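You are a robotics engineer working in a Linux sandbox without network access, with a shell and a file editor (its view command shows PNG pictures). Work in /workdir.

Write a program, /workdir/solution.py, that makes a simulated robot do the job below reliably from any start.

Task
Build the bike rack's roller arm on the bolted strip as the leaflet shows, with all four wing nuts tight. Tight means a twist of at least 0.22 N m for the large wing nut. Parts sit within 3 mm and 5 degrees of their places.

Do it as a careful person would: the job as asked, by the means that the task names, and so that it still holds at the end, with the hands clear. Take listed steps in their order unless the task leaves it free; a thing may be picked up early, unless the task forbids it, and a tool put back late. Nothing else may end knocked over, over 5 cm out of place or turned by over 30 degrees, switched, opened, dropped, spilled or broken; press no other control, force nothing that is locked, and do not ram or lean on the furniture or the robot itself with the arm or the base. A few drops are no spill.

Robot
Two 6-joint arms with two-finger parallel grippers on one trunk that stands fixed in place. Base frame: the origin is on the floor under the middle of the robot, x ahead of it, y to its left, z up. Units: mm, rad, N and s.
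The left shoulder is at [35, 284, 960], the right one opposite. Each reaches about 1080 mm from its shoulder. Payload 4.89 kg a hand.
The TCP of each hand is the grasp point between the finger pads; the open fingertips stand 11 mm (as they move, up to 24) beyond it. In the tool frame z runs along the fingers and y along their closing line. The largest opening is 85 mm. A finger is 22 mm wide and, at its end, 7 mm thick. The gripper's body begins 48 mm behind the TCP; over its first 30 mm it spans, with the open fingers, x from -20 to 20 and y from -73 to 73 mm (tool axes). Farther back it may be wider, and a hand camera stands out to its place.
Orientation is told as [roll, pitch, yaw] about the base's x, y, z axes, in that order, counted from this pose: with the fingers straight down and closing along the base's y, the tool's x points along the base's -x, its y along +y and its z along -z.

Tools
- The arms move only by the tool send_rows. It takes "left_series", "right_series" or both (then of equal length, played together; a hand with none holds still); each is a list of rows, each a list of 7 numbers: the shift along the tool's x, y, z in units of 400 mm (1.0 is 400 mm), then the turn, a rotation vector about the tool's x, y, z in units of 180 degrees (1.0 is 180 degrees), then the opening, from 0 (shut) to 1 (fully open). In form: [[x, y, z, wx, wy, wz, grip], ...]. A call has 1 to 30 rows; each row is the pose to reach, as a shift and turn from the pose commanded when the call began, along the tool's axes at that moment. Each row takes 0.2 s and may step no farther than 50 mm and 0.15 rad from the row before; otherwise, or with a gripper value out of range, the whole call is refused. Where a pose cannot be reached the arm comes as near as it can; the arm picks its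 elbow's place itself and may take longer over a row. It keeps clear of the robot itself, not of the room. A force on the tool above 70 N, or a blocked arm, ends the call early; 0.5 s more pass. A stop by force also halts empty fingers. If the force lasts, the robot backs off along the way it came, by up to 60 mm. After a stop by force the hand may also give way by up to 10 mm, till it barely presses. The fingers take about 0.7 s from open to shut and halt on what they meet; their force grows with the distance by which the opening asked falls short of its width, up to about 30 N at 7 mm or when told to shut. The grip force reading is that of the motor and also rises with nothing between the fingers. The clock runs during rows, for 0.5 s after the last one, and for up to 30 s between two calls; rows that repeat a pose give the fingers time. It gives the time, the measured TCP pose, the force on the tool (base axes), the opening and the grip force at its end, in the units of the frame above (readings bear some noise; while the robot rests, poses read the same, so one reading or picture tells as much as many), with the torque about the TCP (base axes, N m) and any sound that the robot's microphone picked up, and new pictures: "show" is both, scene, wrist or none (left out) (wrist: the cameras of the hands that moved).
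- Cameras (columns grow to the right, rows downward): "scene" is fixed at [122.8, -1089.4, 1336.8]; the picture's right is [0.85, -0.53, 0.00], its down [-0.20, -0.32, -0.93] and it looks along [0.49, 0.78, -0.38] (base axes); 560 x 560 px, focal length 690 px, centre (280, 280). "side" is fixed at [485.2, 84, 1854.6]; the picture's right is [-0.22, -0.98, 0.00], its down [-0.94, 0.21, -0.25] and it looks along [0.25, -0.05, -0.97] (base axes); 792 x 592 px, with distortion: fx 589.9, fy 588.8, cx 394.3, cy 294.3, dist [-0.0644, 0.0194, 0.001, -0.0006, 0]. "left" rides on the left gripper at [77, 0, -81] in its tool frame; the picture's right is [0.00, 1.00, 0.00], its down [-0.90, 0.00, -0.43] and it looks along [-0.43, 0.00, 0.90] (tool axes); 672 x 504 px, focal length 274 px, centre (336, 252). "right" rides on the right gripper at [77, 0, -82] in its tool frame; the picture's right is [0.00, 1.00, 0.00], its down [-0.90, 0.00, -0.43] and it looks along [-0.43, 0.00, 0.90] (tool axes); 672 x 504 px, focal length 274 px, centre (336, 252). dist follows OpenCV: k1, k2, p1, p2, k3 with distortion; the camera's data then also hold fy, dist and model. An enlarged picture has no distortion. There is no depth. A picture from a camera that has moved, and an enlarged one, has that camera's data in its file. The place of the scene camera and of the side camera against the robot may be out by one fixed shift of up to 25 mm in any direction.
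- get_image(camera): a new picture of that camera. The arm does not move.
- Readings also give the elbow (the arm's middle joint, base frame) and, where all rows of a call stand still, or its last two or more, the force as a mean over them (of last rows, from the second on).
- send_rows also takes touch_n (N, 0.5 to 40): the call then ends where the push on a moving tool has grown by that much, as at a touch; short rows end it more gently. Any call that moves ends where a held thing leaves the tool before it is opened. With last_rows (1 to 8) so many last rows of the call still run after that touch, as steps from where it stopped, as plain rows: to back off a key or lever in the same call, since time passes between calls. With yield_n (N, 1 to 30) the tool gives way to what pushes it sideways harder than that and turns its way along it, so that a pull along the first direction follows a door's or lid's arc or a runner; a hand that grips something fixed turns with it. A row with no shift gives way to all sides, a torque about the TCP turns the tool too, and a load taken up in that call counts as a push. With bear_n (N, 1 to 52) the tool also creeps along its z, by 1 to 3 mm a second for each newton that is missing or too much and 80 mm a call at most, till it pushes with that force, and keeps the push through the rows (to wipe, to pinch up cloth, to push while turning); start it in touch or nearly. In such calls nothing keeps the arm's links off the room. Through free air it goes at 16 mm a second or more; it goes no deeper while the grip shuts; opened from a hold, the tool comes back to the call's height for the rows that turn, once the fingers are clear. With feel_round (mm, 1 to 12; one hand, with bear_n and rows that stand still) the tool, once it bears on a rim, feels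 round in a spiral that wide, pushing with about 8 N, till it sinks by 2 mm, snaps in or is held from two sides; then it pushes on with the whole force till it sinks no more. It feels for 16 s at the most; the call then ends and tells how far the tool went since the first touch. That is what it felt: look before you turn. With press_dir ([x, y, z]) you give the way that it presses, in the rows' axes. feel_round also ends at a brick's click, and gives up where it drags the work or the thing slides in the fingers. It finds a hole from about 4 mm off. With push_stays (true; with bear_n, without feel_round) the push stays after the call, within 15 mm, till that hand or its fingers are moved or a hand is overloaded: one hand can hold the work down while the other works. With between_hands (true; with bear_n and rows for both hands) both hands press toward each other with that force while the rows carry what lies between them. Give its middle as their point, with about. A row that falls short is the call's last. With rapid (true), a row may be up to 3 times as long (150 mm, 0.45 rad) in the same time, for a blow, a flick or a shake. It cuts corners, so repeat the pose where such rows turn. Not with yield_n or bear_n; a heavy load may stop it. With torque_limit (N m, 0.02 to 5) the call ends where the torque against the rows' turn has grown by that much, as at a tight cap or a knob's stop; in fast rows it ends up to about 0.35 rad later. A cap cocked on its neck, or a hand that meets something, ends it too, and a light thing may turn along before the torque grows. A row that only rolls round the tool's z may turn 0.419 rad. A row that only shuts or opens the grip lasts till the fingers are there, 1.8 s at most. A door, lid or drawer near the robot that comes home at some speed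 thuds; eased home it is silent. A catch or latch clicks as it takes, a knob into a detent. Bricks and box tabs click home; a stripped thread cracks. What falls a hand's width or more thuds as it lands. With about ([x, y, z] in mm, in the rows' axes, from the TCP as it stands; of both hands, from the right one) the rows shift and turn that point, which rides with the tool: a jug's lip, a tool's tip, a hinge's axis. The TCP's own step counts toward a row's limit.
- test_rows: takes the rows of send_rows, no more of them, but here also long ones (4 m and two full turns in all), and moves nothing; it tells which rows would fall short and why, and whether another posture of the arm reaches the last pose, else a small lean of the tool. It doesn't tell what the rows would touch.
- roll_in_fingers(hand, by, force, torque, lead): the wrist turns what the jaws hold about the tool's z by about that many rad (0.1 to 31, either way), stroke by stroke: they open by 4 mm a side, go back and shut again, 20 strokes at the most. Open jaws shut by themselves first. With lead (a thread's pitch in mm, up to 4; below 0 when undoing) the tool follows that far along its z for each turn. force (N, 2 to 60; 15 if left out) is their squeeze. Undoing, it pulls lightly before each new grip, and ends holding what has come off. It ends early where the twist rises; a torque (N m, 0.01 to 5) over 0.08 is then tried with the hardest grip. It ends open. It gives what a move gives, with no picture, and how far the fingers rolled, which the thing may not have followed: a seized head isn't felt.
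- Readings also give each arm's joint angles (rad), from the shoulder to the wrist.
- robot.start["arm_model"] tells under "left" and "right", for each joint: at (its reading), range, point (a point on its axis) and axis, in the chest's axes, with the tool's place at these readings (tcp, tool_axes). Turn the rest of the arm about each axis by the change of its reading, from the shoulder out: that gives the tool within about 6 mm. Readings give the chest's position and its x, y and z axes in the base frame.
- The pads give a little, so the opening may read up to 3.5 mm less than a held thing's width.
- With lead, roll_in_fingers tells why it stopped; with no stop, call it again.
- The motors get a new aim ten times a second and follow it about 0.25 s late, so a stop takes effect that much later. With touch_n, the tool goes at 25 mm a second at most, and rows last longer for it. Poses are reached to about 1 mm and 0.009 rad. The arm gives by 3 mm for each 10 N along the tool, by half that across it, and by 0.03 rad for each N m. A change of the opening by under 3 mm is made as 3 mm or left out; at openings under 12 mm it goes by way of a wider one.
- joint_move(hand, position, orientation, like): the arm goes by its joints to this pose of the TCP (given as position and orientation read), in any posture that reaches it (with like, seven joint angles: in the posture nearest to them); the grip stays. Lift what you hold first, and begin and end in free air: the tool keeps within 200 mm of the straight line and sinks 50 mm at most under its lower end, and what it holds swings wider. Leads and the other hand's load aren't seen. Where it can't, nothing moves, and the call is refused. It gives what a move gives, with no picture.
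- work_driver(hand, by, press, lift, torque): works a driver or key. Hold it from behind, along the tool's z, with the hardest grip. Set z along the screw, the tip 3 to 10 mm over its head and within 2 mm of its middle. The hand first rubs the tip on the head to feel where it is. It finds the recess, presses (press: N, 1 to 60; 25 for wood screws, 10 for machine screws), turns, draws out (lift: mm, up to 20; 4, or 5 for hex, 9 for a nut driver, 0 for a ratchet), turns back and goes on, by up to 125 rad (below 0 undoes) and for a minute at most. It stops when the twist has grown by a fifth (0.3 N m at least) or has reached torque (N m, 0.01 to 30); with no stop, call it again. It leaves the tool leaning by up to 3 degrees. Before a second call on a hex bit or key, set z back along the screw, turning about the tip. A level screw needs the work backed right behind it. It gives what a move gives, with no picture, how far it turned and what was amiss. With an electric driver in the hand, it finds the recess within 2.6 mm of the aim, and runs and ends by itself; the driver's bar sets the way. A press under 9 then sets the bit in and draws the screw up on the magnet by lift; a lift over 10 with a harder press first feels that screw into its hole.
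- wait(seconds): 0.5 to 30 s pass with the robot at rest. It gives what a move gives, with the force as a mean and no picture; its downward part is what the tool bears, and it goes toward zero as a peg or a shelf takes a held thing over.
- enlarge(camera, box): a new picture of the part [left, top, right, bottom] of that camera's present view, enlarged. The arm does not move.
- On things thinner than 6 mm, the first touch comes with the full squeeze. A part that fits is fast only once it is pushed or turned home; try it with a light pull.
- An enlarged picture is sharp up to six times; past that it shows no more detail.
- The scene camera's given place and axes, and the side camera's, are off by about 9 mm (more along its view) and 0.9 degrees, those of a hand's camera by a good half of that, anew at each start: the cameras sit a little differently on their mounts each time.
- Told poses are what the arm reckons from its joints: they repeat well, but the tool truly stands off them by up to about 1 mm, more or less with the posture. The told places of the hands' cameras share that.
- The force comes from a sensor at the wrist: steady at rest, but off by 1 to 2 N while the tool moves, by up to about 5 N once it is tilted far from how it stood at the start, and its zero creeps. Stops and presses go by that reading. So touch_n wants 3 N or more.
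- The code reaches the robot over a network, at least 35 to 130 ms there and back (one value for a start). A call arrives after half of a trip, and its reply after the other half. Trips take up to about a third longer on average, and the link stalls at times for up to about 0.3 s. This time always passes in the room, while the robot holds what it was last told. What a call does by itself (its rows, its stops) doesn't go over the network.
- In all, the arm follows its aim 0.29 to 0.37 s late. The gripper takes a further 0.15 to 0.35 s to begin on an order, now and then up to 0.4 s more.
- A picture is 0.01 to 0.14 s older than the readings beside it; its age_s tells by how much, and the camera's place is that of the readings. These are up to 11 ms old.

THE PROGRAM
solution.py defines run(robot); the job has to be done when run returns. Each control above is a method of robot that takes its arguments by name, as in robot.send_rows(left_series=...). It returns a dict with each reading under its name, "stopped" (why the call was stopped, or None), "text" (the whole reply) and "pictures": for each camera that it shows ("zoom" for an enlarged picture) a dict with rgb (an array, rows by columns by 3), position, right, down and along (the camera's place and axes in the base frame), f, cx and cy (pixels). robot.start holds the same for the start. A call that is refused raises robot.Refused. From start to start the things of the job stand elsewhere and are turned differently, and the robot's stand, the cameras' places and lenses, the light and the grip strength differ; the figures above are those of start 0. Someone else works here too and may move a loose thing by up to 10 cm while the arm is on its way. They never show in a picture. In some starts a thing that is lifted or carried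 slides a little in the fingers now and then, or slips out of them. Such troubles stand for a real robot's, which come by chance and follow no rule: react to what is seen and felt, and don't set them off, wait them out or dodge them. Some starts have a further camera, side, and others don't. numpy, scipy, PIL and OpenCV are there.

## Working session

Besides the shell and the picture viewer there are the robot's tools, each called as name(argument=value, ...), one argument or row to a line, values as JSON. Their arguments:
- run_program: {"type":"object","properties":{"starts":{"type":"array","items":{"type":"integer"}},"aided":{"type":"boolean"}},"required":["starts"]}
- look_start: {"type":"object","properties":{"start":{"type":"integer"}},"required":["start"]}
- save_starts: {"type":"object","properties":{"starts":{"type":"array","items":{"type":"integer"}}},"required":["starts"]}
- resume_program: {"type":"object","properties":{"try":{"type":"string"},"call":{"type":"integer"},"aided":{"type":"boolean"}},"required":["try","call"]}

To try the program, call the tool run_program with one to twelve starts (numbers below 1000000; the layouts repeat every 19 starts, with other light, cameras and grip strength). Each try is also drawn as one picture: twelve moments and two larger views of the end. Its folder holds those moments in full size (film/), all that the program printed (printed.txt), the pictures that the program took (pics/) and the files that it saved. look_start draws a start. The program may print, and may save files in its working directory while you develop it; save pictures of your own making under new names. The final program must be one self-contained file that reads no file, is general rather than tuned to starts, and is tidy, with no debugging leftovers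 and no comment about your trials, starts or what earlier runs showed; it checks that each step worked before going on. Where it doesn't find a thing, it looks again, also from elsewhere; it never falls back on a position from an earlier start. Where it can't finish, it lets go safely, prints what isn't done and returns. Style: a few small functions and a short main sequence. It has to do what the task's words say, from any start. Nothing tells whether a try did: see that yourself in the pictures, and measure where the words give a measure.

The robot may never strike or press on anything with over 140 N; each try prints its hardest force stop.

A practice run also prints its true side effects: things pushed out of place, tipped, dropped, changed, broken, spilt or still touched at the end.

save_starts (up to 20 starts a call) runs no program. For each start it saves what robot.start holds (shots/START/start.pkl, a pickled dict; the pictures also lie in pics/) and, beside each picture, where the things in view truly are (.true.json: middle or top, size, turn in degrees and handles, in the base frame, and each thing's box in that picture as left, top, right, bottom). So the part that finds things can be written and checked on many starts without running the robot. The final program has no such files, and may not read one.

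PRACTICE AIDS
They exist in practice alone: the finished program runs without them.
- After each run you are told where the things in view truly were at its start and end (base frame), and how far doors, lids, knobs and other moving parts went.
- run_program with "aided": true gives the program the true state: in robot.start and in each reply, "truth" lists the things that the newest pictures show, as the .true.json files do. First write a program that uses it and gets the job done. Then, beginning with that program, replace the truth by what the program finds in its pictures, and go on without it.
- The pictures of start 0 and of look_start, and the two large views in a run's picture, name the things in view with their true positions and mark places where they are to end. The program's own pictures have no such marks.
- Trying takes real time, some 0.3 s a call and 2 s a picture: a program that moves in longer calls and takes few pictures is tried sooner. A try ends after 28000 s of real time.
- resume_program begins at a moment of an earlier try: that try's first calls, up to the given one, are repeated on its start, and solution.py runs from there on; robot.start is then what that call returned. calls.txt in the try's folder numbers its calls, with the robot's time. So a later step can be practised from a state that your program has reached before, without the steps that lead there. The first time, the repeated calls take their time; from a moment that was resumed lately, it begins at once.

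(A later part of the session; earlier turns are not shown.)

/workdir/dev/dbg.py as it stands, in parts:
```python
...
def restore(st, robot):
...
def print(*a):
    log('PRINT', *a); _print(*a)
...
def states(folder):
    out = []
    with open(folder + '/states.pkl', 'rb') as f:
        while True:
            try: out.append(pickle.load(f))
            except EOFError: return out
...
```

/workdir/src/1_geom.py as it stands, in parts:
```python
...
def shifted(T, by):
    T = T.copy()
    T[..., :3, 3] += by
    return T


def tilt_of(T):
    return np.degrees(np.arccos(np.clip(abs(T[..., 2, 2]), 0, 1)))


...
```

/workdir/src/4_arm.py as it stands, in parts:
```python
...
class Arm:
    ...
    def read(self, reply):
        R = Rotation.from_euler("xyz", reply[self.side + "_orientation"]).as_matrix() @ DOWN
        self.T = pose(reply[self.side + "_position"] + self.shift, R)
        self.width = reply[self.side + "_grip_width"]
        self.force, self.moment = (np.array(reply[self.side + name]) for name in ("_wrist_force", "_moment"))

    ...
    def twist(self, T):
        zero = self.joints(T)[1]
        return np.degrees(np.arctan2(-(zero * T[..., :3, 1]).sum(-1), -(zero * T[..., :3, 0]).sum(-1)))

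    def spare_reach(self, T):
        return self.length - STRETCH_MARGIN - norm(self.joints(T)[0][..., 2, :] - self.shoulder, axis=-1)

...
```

```bash
cd /workdir; for f in dbg ed res lg sum rp v2; do echo "#### $f"; cat dev/$f.py; done
```

```text
#### dbg


# ================= development logging (not part of the final program)
import pickle, time, traceback, os
np.set_printoptions(precision=1, suppress=True, linewidth=250)
class Spy:
    def __init__(s, robot, n=0):
        s._r, s.n, s.clock, s.start, s.Refused, s.last = robot, n, 0, robot.start, robot.Refused, robot.start
    def __getattr__(s, name):
        f = getattr(s._r, name)
        def call(**kw):
            try: r = f(**kw)
            except Exception as e:
                log('REFUSED', name, str(e)[:300]); raise
            if s.clock > CAP: raise KeyboardInterrupt('time cap')
            s.n += 1; s.clock = r.get('clock', s.clock); s.last = r
            t = r.get('text', '')
            for line in t.split('\n'):
                if 'sound' in line.lower() or 'heard' in line.lower() or 'thud' in line or 'crack' in line: log('SOUND', line[:200])
            return r
        return call
SPY = None; BENCH = None; CAP = 2600
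def log(*a):
    with open('log.txt', 'a') as f: f.write(f'{SPY.n:4d} {SPY.clock:6.1f} ' + ' '.join(f'{x:.2f}' if isinstance(x, (float, np.floating)) else str(x) for x in a) + '\n')
def state(b):
    return dict(call=SPY.n, frame=b.frame, strip=b.strip, loose=[(p.kind, p.T, p.share, p.moves, p.misses) for p in b.loose], mounted=len(b.mounted), screwed=[(a.side, T) for a, T in b.screwed],
                clutter=[(c.corners, c.normals) for c in b.clutter],
                arms=[{k: v for k, v in vars(a).items() if k not in ('robot', 'lens', 'load', 'grasp')} |
                      dict(_lens=(a.lens.f, a.lens.centre, a.lens.size), _load=a.load and a.load.kind,
                           _grasp=a.grasp and (a.grasp.T, a.grasp.contact, a.grasp.width)) for a in b.arms])
def restore(st, robot):
    arms = []
    for d in st['arms']:
        a = Arm.__new__(Arm); vars(a).update(d); a.robot = robot; f, c, size = d['_lens']
        a.lens = View(dict(rgb=np.zeros((size[1], size[0], 3), np.uint8), f=f, cx=c[0] + .5, cy=c[1] + .5), a.told_eye)
        a.load = d['_load'] and Part(d['_load'], np.eye(4)); a.grasp = d['_grasp'] and Grasp(*d['_grasp']); arms.append(a)
    b = Bench(st['frame'], arms); b.strip = st['strip']; b.loose = [Part(*p[:4], p[4] or []) for p in st['loose']]; b.screwed = [(arms[s == 'right'], T) for s, T in st.get('screwed', [])]; b.mounted = SEATS[:st['mounted']]
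    b.clutter = [Solid(*c) for c in st['clutter']]
    return b
def dump(tag, b, **more):
    with open('states.pkl', 'ab') as f: pickle.dump(dict(state(b), tag=tag, **more), f)
def wrap(name):
    def deco(w):
        f = globals()[name]; globals()[name] = lambda *a, **k: w(f, *a, **k)
    return deco
def wrapm(name):
    def deco(w):
        f = getattr(Arm, name); setattr(Arm, name, lambda *a, **k: w(f, *a, **k))
    return deco
def dpose(A, B, c):
    return f'd{apply(B, c) - apply(A, c)} a{np.degrees(rotvec(B[:3, :3] @ A[:3, :3].T))}'
LAST = {}
@wrapm('view')
def _(f, arm, picture):
    v = f(arm, picture); LAST['view'] = v; return v
@wrap('best_fit')
def _(f, *a, **k):
    r = f(*a, **k); LAST['fit'] = r; return r
@wrap('fit')
def _(f, *a, **k):
    r = f(*a, **k); LAST.setdefault('fits', []).append(r); return r
@wrapm('send')
def _(f, arm, rows, **k):
    r = f(arm, rows, **k)
    if r and 'touch_n' not in k and 'torque_limit' not in k: log('STOP', r[:200], arm.force)
    return r
@wrapm('feel')
def _(f, arm, *legs, **k):
    r = f(arm, *legs, **k); log('   feel', 'touch' if r else 'free', 'left', (arm.T - legs[-1][0])[:3, 3], 'F', arm.force, '' if not r or 'as much as was asked' in r else r[:150]); return r
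@wrapm('settle')
def _(f, arm, T, within):
    n = SPY.n; f(arm, T, within); log('   settle', SPY.n - n, (arm.T - T)[:3, 3], angle_between(arm.T, T))
@wrap('take_stock')
def _(f, b, view):
    dump('stock', b, view=view.T); t = time.process_time(); f(b, view)
    log('stock %.1fs' % (time.process_time() - t), 'lacks', [k for k in SHAPE if b.lacks(k)], 'clutter', len(b.clutter), ' '.join(f'{p.kind[:2]}{p.share:.2f}' + (f'/{tilt_of(p.T):.0f}' if 3 < tilt_of(p.T) < 87 else '') for p in b.loose))
@wrap('locate')
def _(f, b, arm, part, radius, *a):
    T = part.T; st = state(b); i = b.loose.index(part)
    try: f(b, arm, part, radius, *a)
    finally:
        log('  locate', part.kind, radius, part.share, dpose(T, part.T, part.shape.centre), 'at', apply(inv(b.frame), part.centre), 'r%.0f e%.0f' % tuple(np.degrees(np.arcsin(part.T[2, 1:3].clip(-1, 1)))))
        dump('locate', b, view=LAST['view'].T, index=i, before=T, radius=radius, side=arm.side)
@wrap('check_hold')
def _(f, b, arm, view):
    H = arm.held; LAST['fits'] = []; r = f(b, arm, view)
    log('  hold', r, 'tight', LAST['fits'][0][1], 'broad', LAST['fit'][1], dpose(H, arm.held, arm.load.shape.centre), 'w', arm.width)
    dump('hold', b, view=view.T, before=H, side=arm.side); return r
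@wrap('find_bolts')
def _(f, b, arm, seat, view):
    S = b.strip; r = f(b, arm, seat, view)
    log('  bolts', LAST['fit'][1], dpose(S, b.strip, [0, seat.T[1, 3], BOLT_TOP]), 'total', dpose(b.frame, b.strip, [0, seat.T[1, 3], BOLT_TOP]))
    dump('bolts', b, view=view.T, before=S, side=arm.side); return r
@wrap('seen_on_bolt')
def _(f, b, arm, seat, gaps):
    r = f(b, arm, seat, gaps); T, s = LAST['fit']
    log('  seated', r, s, dpose(b.strip @ seat.T, T, seat.shape.centre)); dump('seated', b, view=LAST['view'].T, found=T, side=arm.side); return r
@wrap('pick')
def _(f, b, plan):
    k = plan.part.kind
    log('pick', k, plan.arm.side, 'cost %.0f tilt %.0f twist %.0f open %.0f' % (plan.cost, tilt_of(plan.tool), plan.arm.twist(plan.tool), plan.opening), 'grasp', grasps(k).index(plan.grasp) if plan.grasp in grasps(k) else 'pinch%.0f%s' % (plan.grasp.width, 'L' * int(plan.grasp.lands)), 'relay' if plan.goals is not None else '')
    r = f(b, plan); log('  picked', r, 'w', plan.arm.width, 'of', plan.grasp.width); return r
@wrapm('grip')
def _(f, arm, opening):
    f(arm, opening)
    if opening == 0: log('   shut', arm.width, 'F', arm.force)
@wrap('set_down')
def _(f, b, arm, *a):
    log('set_down'); f(b, arm, *a)
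@wrap('fill')
def _(f, b, seat):
    global BENCH; BENCH = b
    log('=== seat', SEATS.index(seat), seat.kind, seat.T[1:3, 3], 'cpu %.0f' % time.process_time()); dump('fill', b); f(b, seat)
_print = print
def print(*a):
    log('PRINT', *a); _print(*a)
_run = run
def run(robot):
    global SPY; SPY = Spy(robot)
    try: _run(SPY)
    except (Exception, KeyboardInterrupt):
        log(traceback.format_exc()); _print('CRASH')
    log('END')
def states(folder):
    out = []
    with open(folder + '/states.pkl', 'rb') as f:
        while True:
            try: out.append(pickle.load(f))
            except EOFError: return out
@wrap('roll')
def _(f, arm, degrees, step, **k):
    r = f(arm, degrees, step, **k); log('   roll %.0f' % degrees, 'STOPPED' if r else '-', 'tw %.1f' % arm.twist(arm.T), apply(inv(BENCH.strip), arm.T[:3, 3]), 'F', arm.force, 'M', arm.moment[2], 'w', arm.width); return r
@wrap('tighten')
def _(f, arm, zero):
    t, n = arm.twist(arm.T), SPY.n; r = f(arm, zero); log('  tighten', r, 'by %.1f' % (t - arm.twist(arm.T)), 'calls', SPY.n - n, 'M', arm.moment[2], 'zero', zero); return r
@wrap('try_nut')
def _(f, b, arm, tool):
    log('=== seat 20 try', apply(inv(b.strip), tool[:3, 3])); dump('try', b); return f(b, arm, tool)
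@wrap('start_thread')
def _(f, b, arm, seat):
    try: f(b, arm, seat)
    finally: log('  started', 'held', arm.held[:3, 3], 'tilt', tilt_of(arm.held))
#### ed
def sub(f,a,b):
    s=open(f).read(); assert s.count(a)==1,(f,a,s.count(a)); open(f,'w').write(s.replace(a,b))
def between(f,a,b,new):
    s=open(f).read(); i=s.index(a); j=s.index(b,i) if b else len(s); open(f,'w').write(s[:i]+new+s[j:])
#### res

# resume helper
def resumed(robot, folder, call, tag):
    global BENCH
    st = [s for s in states('/workdir/runs/' + folder) if s['call'] == call and s['tag'] == tag][0]
    robot.n = call; BENCH = restore(st, robot); return BENCH
#### lg
# compact log: lg.py folder [from [to]]
import sys,re
f=sys.argv[1]; a=int(sys.argv[2]) if len(sys.argv)>2 else 0; b=int(sys.argv[3]) if len(sys.argv)>3 else 1e9; n=0
for l in open('runs/'+f+'/log.txt'):
    w=l.split()
    if w and w[0].isdigit(): n=int(w[0])
    if not w or not a<=n<=b or (len(w)>2 and w[2] in ('settle','set_down','stock') and '-a' not in sys.argv): continue
    if len(w)>3 and w[2:4]==['feel','free'] and '-a' not in sys.argv: continue
    l=re.sub(r'\s+',' ',l).replace('[ ','[').replace(' ]',']')
    print(l[:230])
#### sum
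# per-seat one-line summary of a log
import sys,re
for f in sys.argv[1:]:
    out=[f]; 
    for l in open(f+'/log.txt'):
        w=l.split()
        if len(w)<3 or not w[0].isdigit(): continue
        k=w[2]
        if k=='===': out.append(f'\n{w[4]}{w[5][:2]}@{w[0]}/{float(w[1]):.0f}')
        elif k=='pick': out.append(f'{w[4][0].upper()}{w[3][:2]}t{w[8]}'+('R' if w[-1]=='relay' else '')+(w[14][5:] if 'pinch' in w[14] else ''))
        elif k=='locate': out.append('l'+w[5][1:]+(w[-2]+w[-1] if w[3]=='nut' and w[4]!='7' else ''))
        elif k=='tighten': out.append(f'[{w[3][0]} {w[5]}deg M{w[9]}]')
        elif k=='roll' and w[4]=='STOPPED': out.append('stop')
        elif k in('NOPLAN','UPRIGHT','END'): out.append(k)
        elif k=='picked': out.append('w%+.1f'%(float(w[5])-float(w[7])) if w[3]=='True' else 'replan')
        elif k=='hold': out.append('h'+w[5][1:]+('' if w[3]=='True' else '!'))
        elif k=='bolts': out.append('b'+w[3][1:])
        elif k=='feel' and w[3]=='touch': out.append('T'+re.search(r'\[(.*?)\]',l).group(1).split()[2])
        elif k=='seated': out.append('s'+w[4][1:]+('' if w[3]=='0' else '@'+w[3]))
        elif k=='stock': out.append('*')
        elif k in('PRINT','SOUND','STOP','REFUSED'): out.append('<'+' '.join(w[3:]).replace('Trying again: ','')[:38]+'>')
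    s=' '.join(out)
    print(s)
#### rp
# replay helpers: exec after off.py
exec(open('dev/off.py').read())
_s=open('dev/dbg.py').read()
exec(_s[_s.index('def restore('):_s.index('def dump(')]); exec(_s[_s.index("def states("):_s.index("@wrap('roll')")]); exec(_s[_s.index('def dpose('):_s.index('LAST = {}')])
@lru_cache(None)
def picmap(folder):
    calls=[int(l.split()[0]) for l in open(folder+'/calls.txt') if 'enlarge' in l]
    files=sorted(glob.glob(folder+'/pics/*_zoom.png'),key=lambda f:int(os.path.basename(f).split('_')[0]))
    return dict(zip(calls[len(calls)-len(files):],files))
def pic(folder,call): return load(picmap(folder)[call])
def scene(folder,st):
    b=restore(st,None); arm=b.arms[st.get('side')=='right']
    tool=st['view']@inv(arm.eye)
    return b,arm,View(pic(folder,st['call']),st['view'],arm.fingers(tool))
def wide(folder,last,T,arm):
    P=[pic(folder,c) for c in range(last-3,last+1)]
    a, b, c, d = (np.asarray(tile["rgb"], np.float32)[..., :3] + 1 for tile in P)
    top, bottom = (np.hstack([l, r * np.median(l[:, -2:] / r[:, :2], (0, 1))]) for l, r in ((a, b), (c, d)))
    return View(dict(P[0],rgb=np.vstack([top, bottom * np.median(top[-2:] / bottom[:2], (0, 1))])),T,arm.fingers(T@inv(arm.eye)))
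#### v2
# v2.py folder:call[p] ... : draw looks with fits from several runs
exec(open('dev/rp.py').read())
ims=[]
for a in sys.argv[1:]:
    f,c=a.split(':'); folder='runs/'+f; S=states(folder); plain=c.endswith('p'); c=int(c.rstrip('p'))
    st=[s for s in S if s['call']==c and 'view' in s and s['tag']!='stock'][-1]
    b,arm,v=scene(folder,st); items=[]
    if st['tag']=='locate': p=b.loose[st['index']]; items=[(p.shape,p.T)]
    elif st['tag']=='seated': items=[(SEATS[min(st['mounted'],19)].shape,st['found'])]
    else:
        items=[(arm.load.shape,arm.T@arm.held)]
        if st['tag']=='bolts': items.append((bolt_tips(bolts_of(SEATS[st['mounted']])),b.strip))
    im=draw(v,[] if plain else items); im=cv2.resize(im,(448,336),interpolation=cv2.INTER_AREA); ims.append(label(im,f"{a} {st['tag']}"))
sheet(ims,3 if len(ims)>4 or len(ims)==3 else 2)
```

```bash
cd /workdir; python3 dev/lg.py 018_start17 640 700 -a | tail -30; sed -n '660,668p' runs/018_start17/calls.txt; cat dev/off.py | head -40
```

```text
 654 1460.3 tighten True by 63.1 calls 35 M 0.38 zero 0.02 
 655 1462.1 === seat 20 try [0.6 141.4 135.8] 
 660 1480.5 feel free left [-0.1 0.2 0.] F [0. 0. 0.6] 
 662 1483.0 roll 3 - tw -148.4 [0.7 142. 135.7] F [-0.4 4. 1.4] M 0.60 w 16.00 
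 662 1483.0 tighten True by 1.7 calls 2 M 0.60 zero 0.02 
 663 1485.2 === seat 20 try [-0.2 44.1 136.2] 
 665 1494.5 PRINT Not done: the arm fell short. Still to do: checking the wing nuts. 
 665 1494.5 === seat 21 strip 
 669 1506.5 feel free left [0.7 0.3 0.4] F [0.3 0.4 0.3] 
 671 1509.0 roll 3 - tw -148.5 [0.9 142. 136.4] F [1.5 2.5 0.1] M 0.57 w 16.00 
 672 1509.9 roll 3 - tw -150.6 [1. 142. 136.3] F [0.3 0.1 1.] M 1.16 w 16.70 
 674 1515.2 roll 3 - tw 26.9 [0.1 141.4 135.9] F [0.5 -1.4 0.3] M 1.46 w 18.00 
 675 1517.0 roll 3 - tw 24.2 [0.2 141.2 135.8] F [-1.2 0.4 0.5] M 1.72 w 19.70 
 676 1519.4 Traceback (most recent call last): 
 File "solution.py", line 1710, in run 
 try: _run(SPY) 
 ~~~~^^^^^ 
 File "solution.py", line 1590, in run 
 clear_hands(bench) 
 ~~~~~~~~~~~^^^^^^^ 
 File "solution.py", line 1634, in <lambda> 
 f = globals()[name]; globals()[name] = lambda *a, **k: w(f, *a, **k) 
 ~^^^^^^^^^^^^ 
 File "solution.py", line 1740, in _ 
 for k in range(25): regrip(arm); roll(arm, 3, 3) 
 ~~~~~~^^^^^ 
 File "solution.py", line 1479, in regrip 
 raise Mishap("the nut is not on its bolt") 
<run_path>.Mishap: the nut is not on its bolt 
 676 1519.4 END 
660 1480.5 s send_rows
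661 1482.1 s send_rows
662 1483.0 s send_rows
663 1485.2 s send_rows
664 1489.8 s send_rows
665 1494.5 s send_rows
666 1495.7 s send_rows
667 1500.0 s send_rows
668 1504.3 s send_rows
# offline helpers
import glob, json, sys, os, pickle, time
for _f in sorted(glob.glob('/workdir/src/[0-9]*.py')): exec(compile(open(_f).read(),_f,'exec'))
np.set_printoptions(precision=2,suppress=True,linewidth=170)
def told_pose(p): return pose(p["position"], Rotation.from_matrix(np.c_[p["right"],p["down"],p["along"]]).as_matrix())
def heading(v): return np.degrees(np.arctan2(v[1], v[0]))
def load(f):
    p=json.load(open(f[:-4]+'.json')); p['rgb']=cv2.imread(f)[:,:,::-1].copy(); return p
def draw(view,items,k=1,crop=None,solids=()):
    im=cv2.resize(view.rgb[:,:,::-1].clip(0,255).astype(np.uint8),None,fx=k,fy=k,interpolation=cv2.INTER_CUBIC); U=[]
    for s in solids:
        uv=(view.project(s.corners)+0.5)*k-0.5; n=len(uv)//2
        for a in (uv[:n],uv[n:]): cv2.polylines(im,[(a*16).astype(np.int32)],True,(255,255,0),1,cv2.LINE_AA,4)
    for s,T in items:
        _,uv,_,_=view.visible_edges(s,T); U.append(uv)
        for u in (uv+0.5)*k-0.5: cv2.circle(im,tuple((u*16).astype(int)),14,(255,0,255),-1,cv2.LINE_AA,4)
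    if crop:
        U=np.vstack(U)*k
        if len(U)==0: U=np.array([[336*k,252*k]])
        c=(U.min(0)+U.max(0))/2; r=max((U.max(0)-U.min(0)).max()*0.65,30)
        im=cv2.resize(cv2.getRectSubPix(im,(int(2*r),int(2*r)),tuple(map(float,c))),(crop,crop),interpolation=cv2.INTER_AREA)
    return im
def sheet(ims,cols,out='tmp/s1.png'):
    ims=list(ims)
    while len(ims)%cols: ims.append(np.zeros_like(ims[0]))
    cv2.imwrite(out,np.vstack([np.hstack(ims[i:i+cols]) for i in range(0,len(ims),cols)]))
def label(im,t,y=14):
    cv2.putText(im,t,(3,y),0,0.45,(0,0,0),3); cv2.putText(im,t,(3,y),0,0.45,(0,255,255),1); return im
COVER={0:(920,-15),1:(870,-165),2:(820,-165),3:(820,-65),4:(920,-15),5:(770,-65),6:(770,-65),7:(920,-15),8:(920,35),9:(820,-115),10:(970,-15),11:(870,-15),12:(870,-65),13:(820,-15),14:(920,-165),15:(820,-15),16:(920,-115),17:(920,-165),18:(870,-115)}
HAVE=[0,1,2,3,4,5,7,8,9,10,11,13,14,15,17,18]
def getlog(n): return pickle.load(open(glob.glob(f'/workdir/runs/01[01]_start{n}/log.pkl')[0],'rb'))
def tiles(log,side):
    P=[p for tag,s,T,p in log if tag=='tile' and s==side]
    a, b, c, d = (np.asarray(tile["rgb"], np.float32)[..., :3] + 1 for tile in P)
    top, bottom = (np.hstack([l, r * np.median(l[:, -2:] / r[:, :2], (0, 1))]) for l, r in ((a, b), (c, d)))
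    return dict(P[0],rgb=np.vstack([top, bottom * np.median(top[-2:] / bottom[:2], (0, 1))]))
def truth(n):
    out=[]
    for f in glob.glob(f'/workdir/shots/{n}/pics/*.true.json'):
        for t in json.load(open(f))['things']:
```

```bash
cd /workdir; python3 dev/lg.py 018_start7 0 200 | tail -50; cat dev/p5.py
```

```text
 54 126.0 PRINT Trying again: the roller is not where it was. 
 59 129.8 pick roller left cost 1 tilt 0 twist 7 open 48 grasp 0 
 62 136.6 locate roller 26 0.59 d[-0.6 0.4 0.7] a[0. 0.9 4.5] at [-126.4 237.7 30.3] r0 e89 
 64 140.0 locate roller 7 0.64 d[0. -0.2 -0.2] a[-0.2 -0. -6.6] at [-126.3 237.6 30.1] r-0 e89 
 66 142.9 shut 33.30 F [-0.2 0.4 0.6] 
 66 142.9 picked True w 33.30 of 34.50 
 68 146.7 hold False tight 0.45 broad 0.73 d[-1. 0. 5.1] a[-0. -0.5 0.1] w 33.30 
 68 146.7 bolts 0.72 d[-0.3 -0.4 -0.] a[-0. 0. 0.] total d[0.2 1.7 -0.1] a[-0. -0. -0.] 
 70 148.2 hold True tight 0.73 broad 0.73 d[-0. -0. 0.] a[0. 0. 0.] w 33.30 
 70 148.2 bolts 0.83 d[-0.4 -0.3 -0.] a[-0. -0. 0.] total d[-0.2 1.4 -0.1] a[-0. -0. 0.] 
 78 163.4 seated 0 0.68 d[-0.6 -0.1 0.4] a[0.7 0.7 0.1] 
 78 163.4 === seat 3 roller [-141.5 23.] cpu 28 
 78 163.4 pick roller right cost 17 tilt 15 twist -118 open 48 grasp 2 
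 83 181.3 locate roller 26 0.59 d[-1. 0.1 1.9] a[0.9 0.7 4.4] at [-40.6 208.5 31.4] r0 e90 
 85 184.8 locate roller 7 0.66 d[-0.3 0.5 -0.1] a[-0.2 -0.6 0.6] at [-41. 208.9 31.2] r0 e89 
 87 188.2 shut 34.00 F [0.2 0.1 0.8] 
 87 188.2 picked True w 34.00 of 34.50 
 89 194.6 hold True tight 0.73 broad 0.73 d[0.7 -0. -1.3] a[0.2 -0.7 0.1] w 34.00 
 89 194.6 bolts 0.83 d[-0.3 -0.8 0.] a[-0. -0. 0.] total d[-0.5 0.6 -0.1] a[-0. -0. 0.] 
 95 208.1 feel touch left [-0.1 -0.4 3.7] F [0. 0.1 2.1] 
 97 209.6 seated 0 0.73 d[0.2 -0.1 1.6] a[-0.2 -0.2 -0.1] 
 97 209.6 === seat 4 flange [141.5 83.] cpu 28 
 97 209.6 pick flange left cost 1 tilt 0 twist 7 open 64 grasp 0 
 101 222.2 locate flange 26 0.70 d[-0. 1. -0.7] a[0.1 0.6 -0.1] at [-11.2 390.1 3.6] r-0 e90 
 103 226.4 locate flange 7 0.74 d[0.4 0.3 -0.4] a[0. -0.4 -1.1] at [-10.8 390.4 3.2] r-0 e90 
 105 229.8 shut 49.60 F [-0.4 0.1 0.3] 
 105 229.8 picked True w 49.60 of 50 
 107 234.0 hold True tight 0.82 broad 0.82 d[0.1 0. -0.1] a[0. 0.1 0.] w 49.60 
 107 234.0 bolts 0.75 d[0.5 1.3 -0.] a[-0. -0. -0.] total d[0.1 1.9 -0.1] a[-0. -0. 0.] 
 112 242.6 feel touch left [-0.2 0.5 14.3] F [-0.7 1. 1.7] 
 115 247.2 seated 0 0.84 d[0.9 -0.2 -0.6] a[-0. 0.1 0.] 
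 115 247.2 === seat 5 flange [-141.5 83.] cpu 29 
 115 247.2 pick flange left cost 18 tilt 13 twist -1 open 64 grasp 2 
 118 252.0 locate flange 26 0.67 d[0.7 0.8 -3.1] a[-0.2 3.3 0.9] at [-54.7 304.5 3.] r2 e88 
 120 256.2 locate flange 7 0.62 d[0.3 0.2 -0.1] a[-0.2 -0.7 0.9] at [-54.4 304.7 2.9] r1 e88 
 122 259.6 shut 48.50 F [-0.5 0.2 0.2] 
 122 259.6 picked True w 48.50 of 50 
 124 266.9 SOUND heard: thud 
 124 266.9 PRINT Trying again: the flange left the fingers. 
 129 273.2 pick flange left cost 108 tilt 59 twist -164 open 64 grasp 5 
 133 286.0 locate flange 26 0.53 d[6. 19.9 0.1] a[-0.1 -0.8 0.5] at [-19.5 17.5 24.9] r0 e15 
 133 286.0 picked False w 64.00 of 50 
 133 286.0 pick flange left cost 150 tilt 60 twist -165 open 64 grasp 5 
 136 289.9 locate flange 26 0.64 d[1.3 -15.8 -0.1] a[0.1 -2.4 -0.6] at [-18.2 1.7 24.9] r1 e17 
 136 289.9 picked False w 64.00 of 50 
 136 289.9 PRINT Trying again: no flange can be taken. 
 136 289.9 PRINT Trying again: no flange can be taken. 
 136 289.9 PRINT Trying again: no flange can be taken. 
 136 289.9 PRINT Not done: no flange could be put on. Still to do: flange, spacer, spacer, fork, spacer, spacer, cover, washer, washer, washer, washer, nut, nut, nut, nut. 
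 139 303.3 END 
exec(open('dev/rp.py').read())
f,xy=sys.argv[1].split(':'); xy=np.array(xy.split(','),float)
S=states('runs/'+f); st=[s for s in S if s['tag']=='locate'][0]; bench=restore(st,None)
bench.loose=[p for p in bench.loose if p.kind=='nut']; bench.mounted=SEATS[:-4]; B=bench.frame
part=min(bench.loose,key=lambda p:norm(apply(inv(B),p.centre)[:2]-xy)); rel=bench.relief(part); arm=bench.arms[1]
for g in pinches(part,rel):
    T=part.T@g.T
    if T[2,2]<-0.3: print('w%.0f g%.0f tilt%.0f twist%.0f strain%.0f'%(g.width,g.cost,tilt_of(T),arm.twist(T),strain(arm,T[None],20)[0]),[round(float(arm.headroom(rel,T,g.width+p,g.width,m)),1) for p,m in((14,6),(10,2),(6,0))])
```

```bash
cd /workdir; ls runs; grep -H "left the fingers\|hold False\|SOUND" runs/01[5-8]*/log.txt | sed 's/  */ /g' | cut -c1-170
```

```text
002_start0
003_start5
004_start5
005_start5
006_start5
007_start5
008_start5
009_start5
010_start0
010_start10
010_start14
010_start17
011_start1
011_start11
011_start13
011_start15
011_start18
011_start2
011_start3
011_start4
011_start5
011_start7
011_start8
011_start9
012_start0
013_start0
014_start0
014_start1
014_start5
014_start9
015_start0
015_start1
015_start5
015_start9
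016_start0
016_start11
016_start13
016_start14
016_start17
016_start7
017_start11
017_start13
017_start14
017_start17
017_start7
018_start10
018_start13
018_start14
018_start17
018_start5
018_start7
019_start5
020_start5
runs/015_start0/log.txt: 75 175.2 hold False tight 0.61 broad 0.74 d[-1.6 1.2 1.6] a[-1. -4.7 2.7] w 21.10
runs/015_start0/log.txt: 110 251.5 hold False tight 0.52 broad 0.63 d[-0.6 0.4 2.3] a[ 1.1 -2.7 5.8] w 31.40
runs/015_start0/log.txt: 422 871.1 PRINT Trying again: the spacer left the fingers.
runs/015_start0/log.txt: 575 1173.3 PRINT Trying again: the nut left the fingers.
runs/015_start0/log.txt: 676 1438.4 hold False tight 0.44 broad 0.56 d[-6. 0.2 7.8] a[ 1.6 14.6 -2.9] w 39.60
runs/015_start0/log.txt: 838 1797.2 PRINT Trying again: the nut left the fingers.
runs/015_start0/log.txt:1064 2296.7 hold False tight 0.70 broad 0.83 d[ 1.6 1.4 -2.2] a[-0.5 2.6 2.4] w 20.70
runs/015_start0/log.txt:1127 2448.0 SOUND heard: thud
runs/015_start0/log.txt:1127 2448.0 PRINT Trying again: the nut left the fingers.
runs/015_start1/log.txt: 497 989.3 SOUND heard: thud
runs/015_start1/log.txt: 497 989.3 PRINT Trying again: the nut left the fingers.
runs/015_start1/log.txt: 589 1186.6 hold False tight 0.54 broad 0.62 d[-3.2 1. 3.1] a[ 2.2 -1.3 -0.4] w 16.80
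runs/015_start5/log.txt: 441 973.0 PRINT Trying again: the nut left the fingers.
runs/015_start5/log.txt: 496 1112.2 SOUND heard: thud
runs/015_start9/log.txt: 689 1309.8 PRINT Trying again: the nut left the fingers.
runs/016_start0/log.txt: raise Slip(f"the {lost.kind} left the fingers")
runs/016_start0/log.txt:<run_path>.Slip: the nut left the fingers
runs/016_start11/log.txt: 44 104.6 PRINT the nut left the fingers
runs/016_start11/log.txt: 46 113.0 SOUND heard: thud
runs/016_start14/log.txt: 45 100.5 PRINT the nut left the fingers
runs/016_start14/log.txt: 47 108.5 SOUND heard: thud
runs/016_start14/log.txt: 77 175.4 PRINT the nut left the fingers
runs/016_start14/log.txt: 79 183.1 SOUND heard: thud
runs/016_start7/log.txt: 28 76.5 hold False tight 0.26 broad 0.68 d[-1.4 -0. 5.2] a[-0.1 18.9 0.5] w 40.00
runs/017_start13/log.txt: 97 236.3 hold False tight 0.43 broad 0.52 d[-4.5 -0. 2.7] a[-1.4 -5. 2.7] w 39.90
runs/017_start7/log.txt: 27 79.3 SOUND heard: thud
runs/017_start7/log.txt: 27 79.3 PRINT the nut left the fingers
runs/017_start7/log.txt: 81 199.5 hold False tight 0.52 broad 0.62 d[-3.6 -0.1 1.5] a[-1. -4.7 3.8] w 40.30
runs/018_start10/log.txt: 579 1358.0 hold False tight 0.48 broad 0.63 d[-3.9 0.2 3.2] a[ 1.7 -5.8 -4.2] w 40.30
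runs/018_start13/log.txt: 359 808.2 hold False tight 0.43 broad 0.55 d[-3.4 0. 2.4] a[-1.4 -3.8 3.2] w 39.90
runs/018_start14/log.txt: 172 358.6 hold False tight 0.80 broad 0.80 d[-0.5 -0.2 -0.1] a[-1. 4. -0.1] w 40.40
runs/018_start14/log.txt: 592 1265.3 hold False tight 0.23 broad 0.58 d[0. 0.4 6.3] a[-3.8 0.8 1.1] w 40.40
runs/018_start7/log.txt: 68 146.7 hold False tight 0.45 broad 0.73 d[-1. 0. 5.1] a[-0. -0.5 0.1] w 33.30
runs/018_start7/log.txt: 124 266.9 SOUND heard: thud
runs/018_start7/log.txt: 124 266.9 PRINT Trying again: the flange left the fingers.
```

```bash
cd /workdir; cat > tmp/a.py <<'E'
exec(open('dev/rp.py').read())
S=states('runs/018_start17'); st=[s for s in S if s['tag']=='try']
for s in st:
    b=restore(s,None); print(s['call'],[(a.side,a.T[:3,3],a.twist(a.T)) for a in b.arms])
b=restore(st[1],None)
for a,T in b.screwed: print(a.side,T[:3,3],a.twist(T),a.spare_reach(T),a.spare_reach(shifted(T,30*Z)),tilt_of(T))
s=[s for s in S if s['call']>=665]
for k in s: print(k['tag'],k['call'],[(a['side'],a['T'][:3,3]) for a in k['arms']])
E
OMP_NUM_THREADS=1 python3 tmp/a.py; ls runs/018_start17; grep -n "" runs/018_start17/calls.txt | tail -3
```

```text
655 [('left', array([ 401.6,  521.7, 1079.3]), np.float64(-39.361988754968145)), ('right', array([ 817.6 , -306.54,  889.1 ]), np.float64(-97.05192350565588))]
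663 [('left', array([820.2, -23.4, 888.1]), np.float64(-148.35452425158584)), ('right', array([ 400.  , -518.94, 1081.  ]), np.float64(38.32384990582309))]
left [820.1 -24.1 888.2] -146.70611636893696 23.92127025312959 16.907117929256515 0.30854703810572676
right [ 818.7  -121.44  888.6 ] -76.02575939375402 87.03408736104006 79.39013578139941 0.11459155902717198
right [ 818.   -210.24  888.5 ] -69.21232889898636 113.9144816975089 105.95696101928354 0.4928755719400951
right [ 817.6  -306.54  889.1 ] -97.05192350565588 136.65773678467156 128.45560485455292 0.20658277555601023
calls.txt
film
film.png
log.txt
pics
printed.txt
solution.py
states.pkl
674:674 1515.2 s send_rows
675:675 1517.0 s send_rows
676:676 1519.4 s send_rows
```

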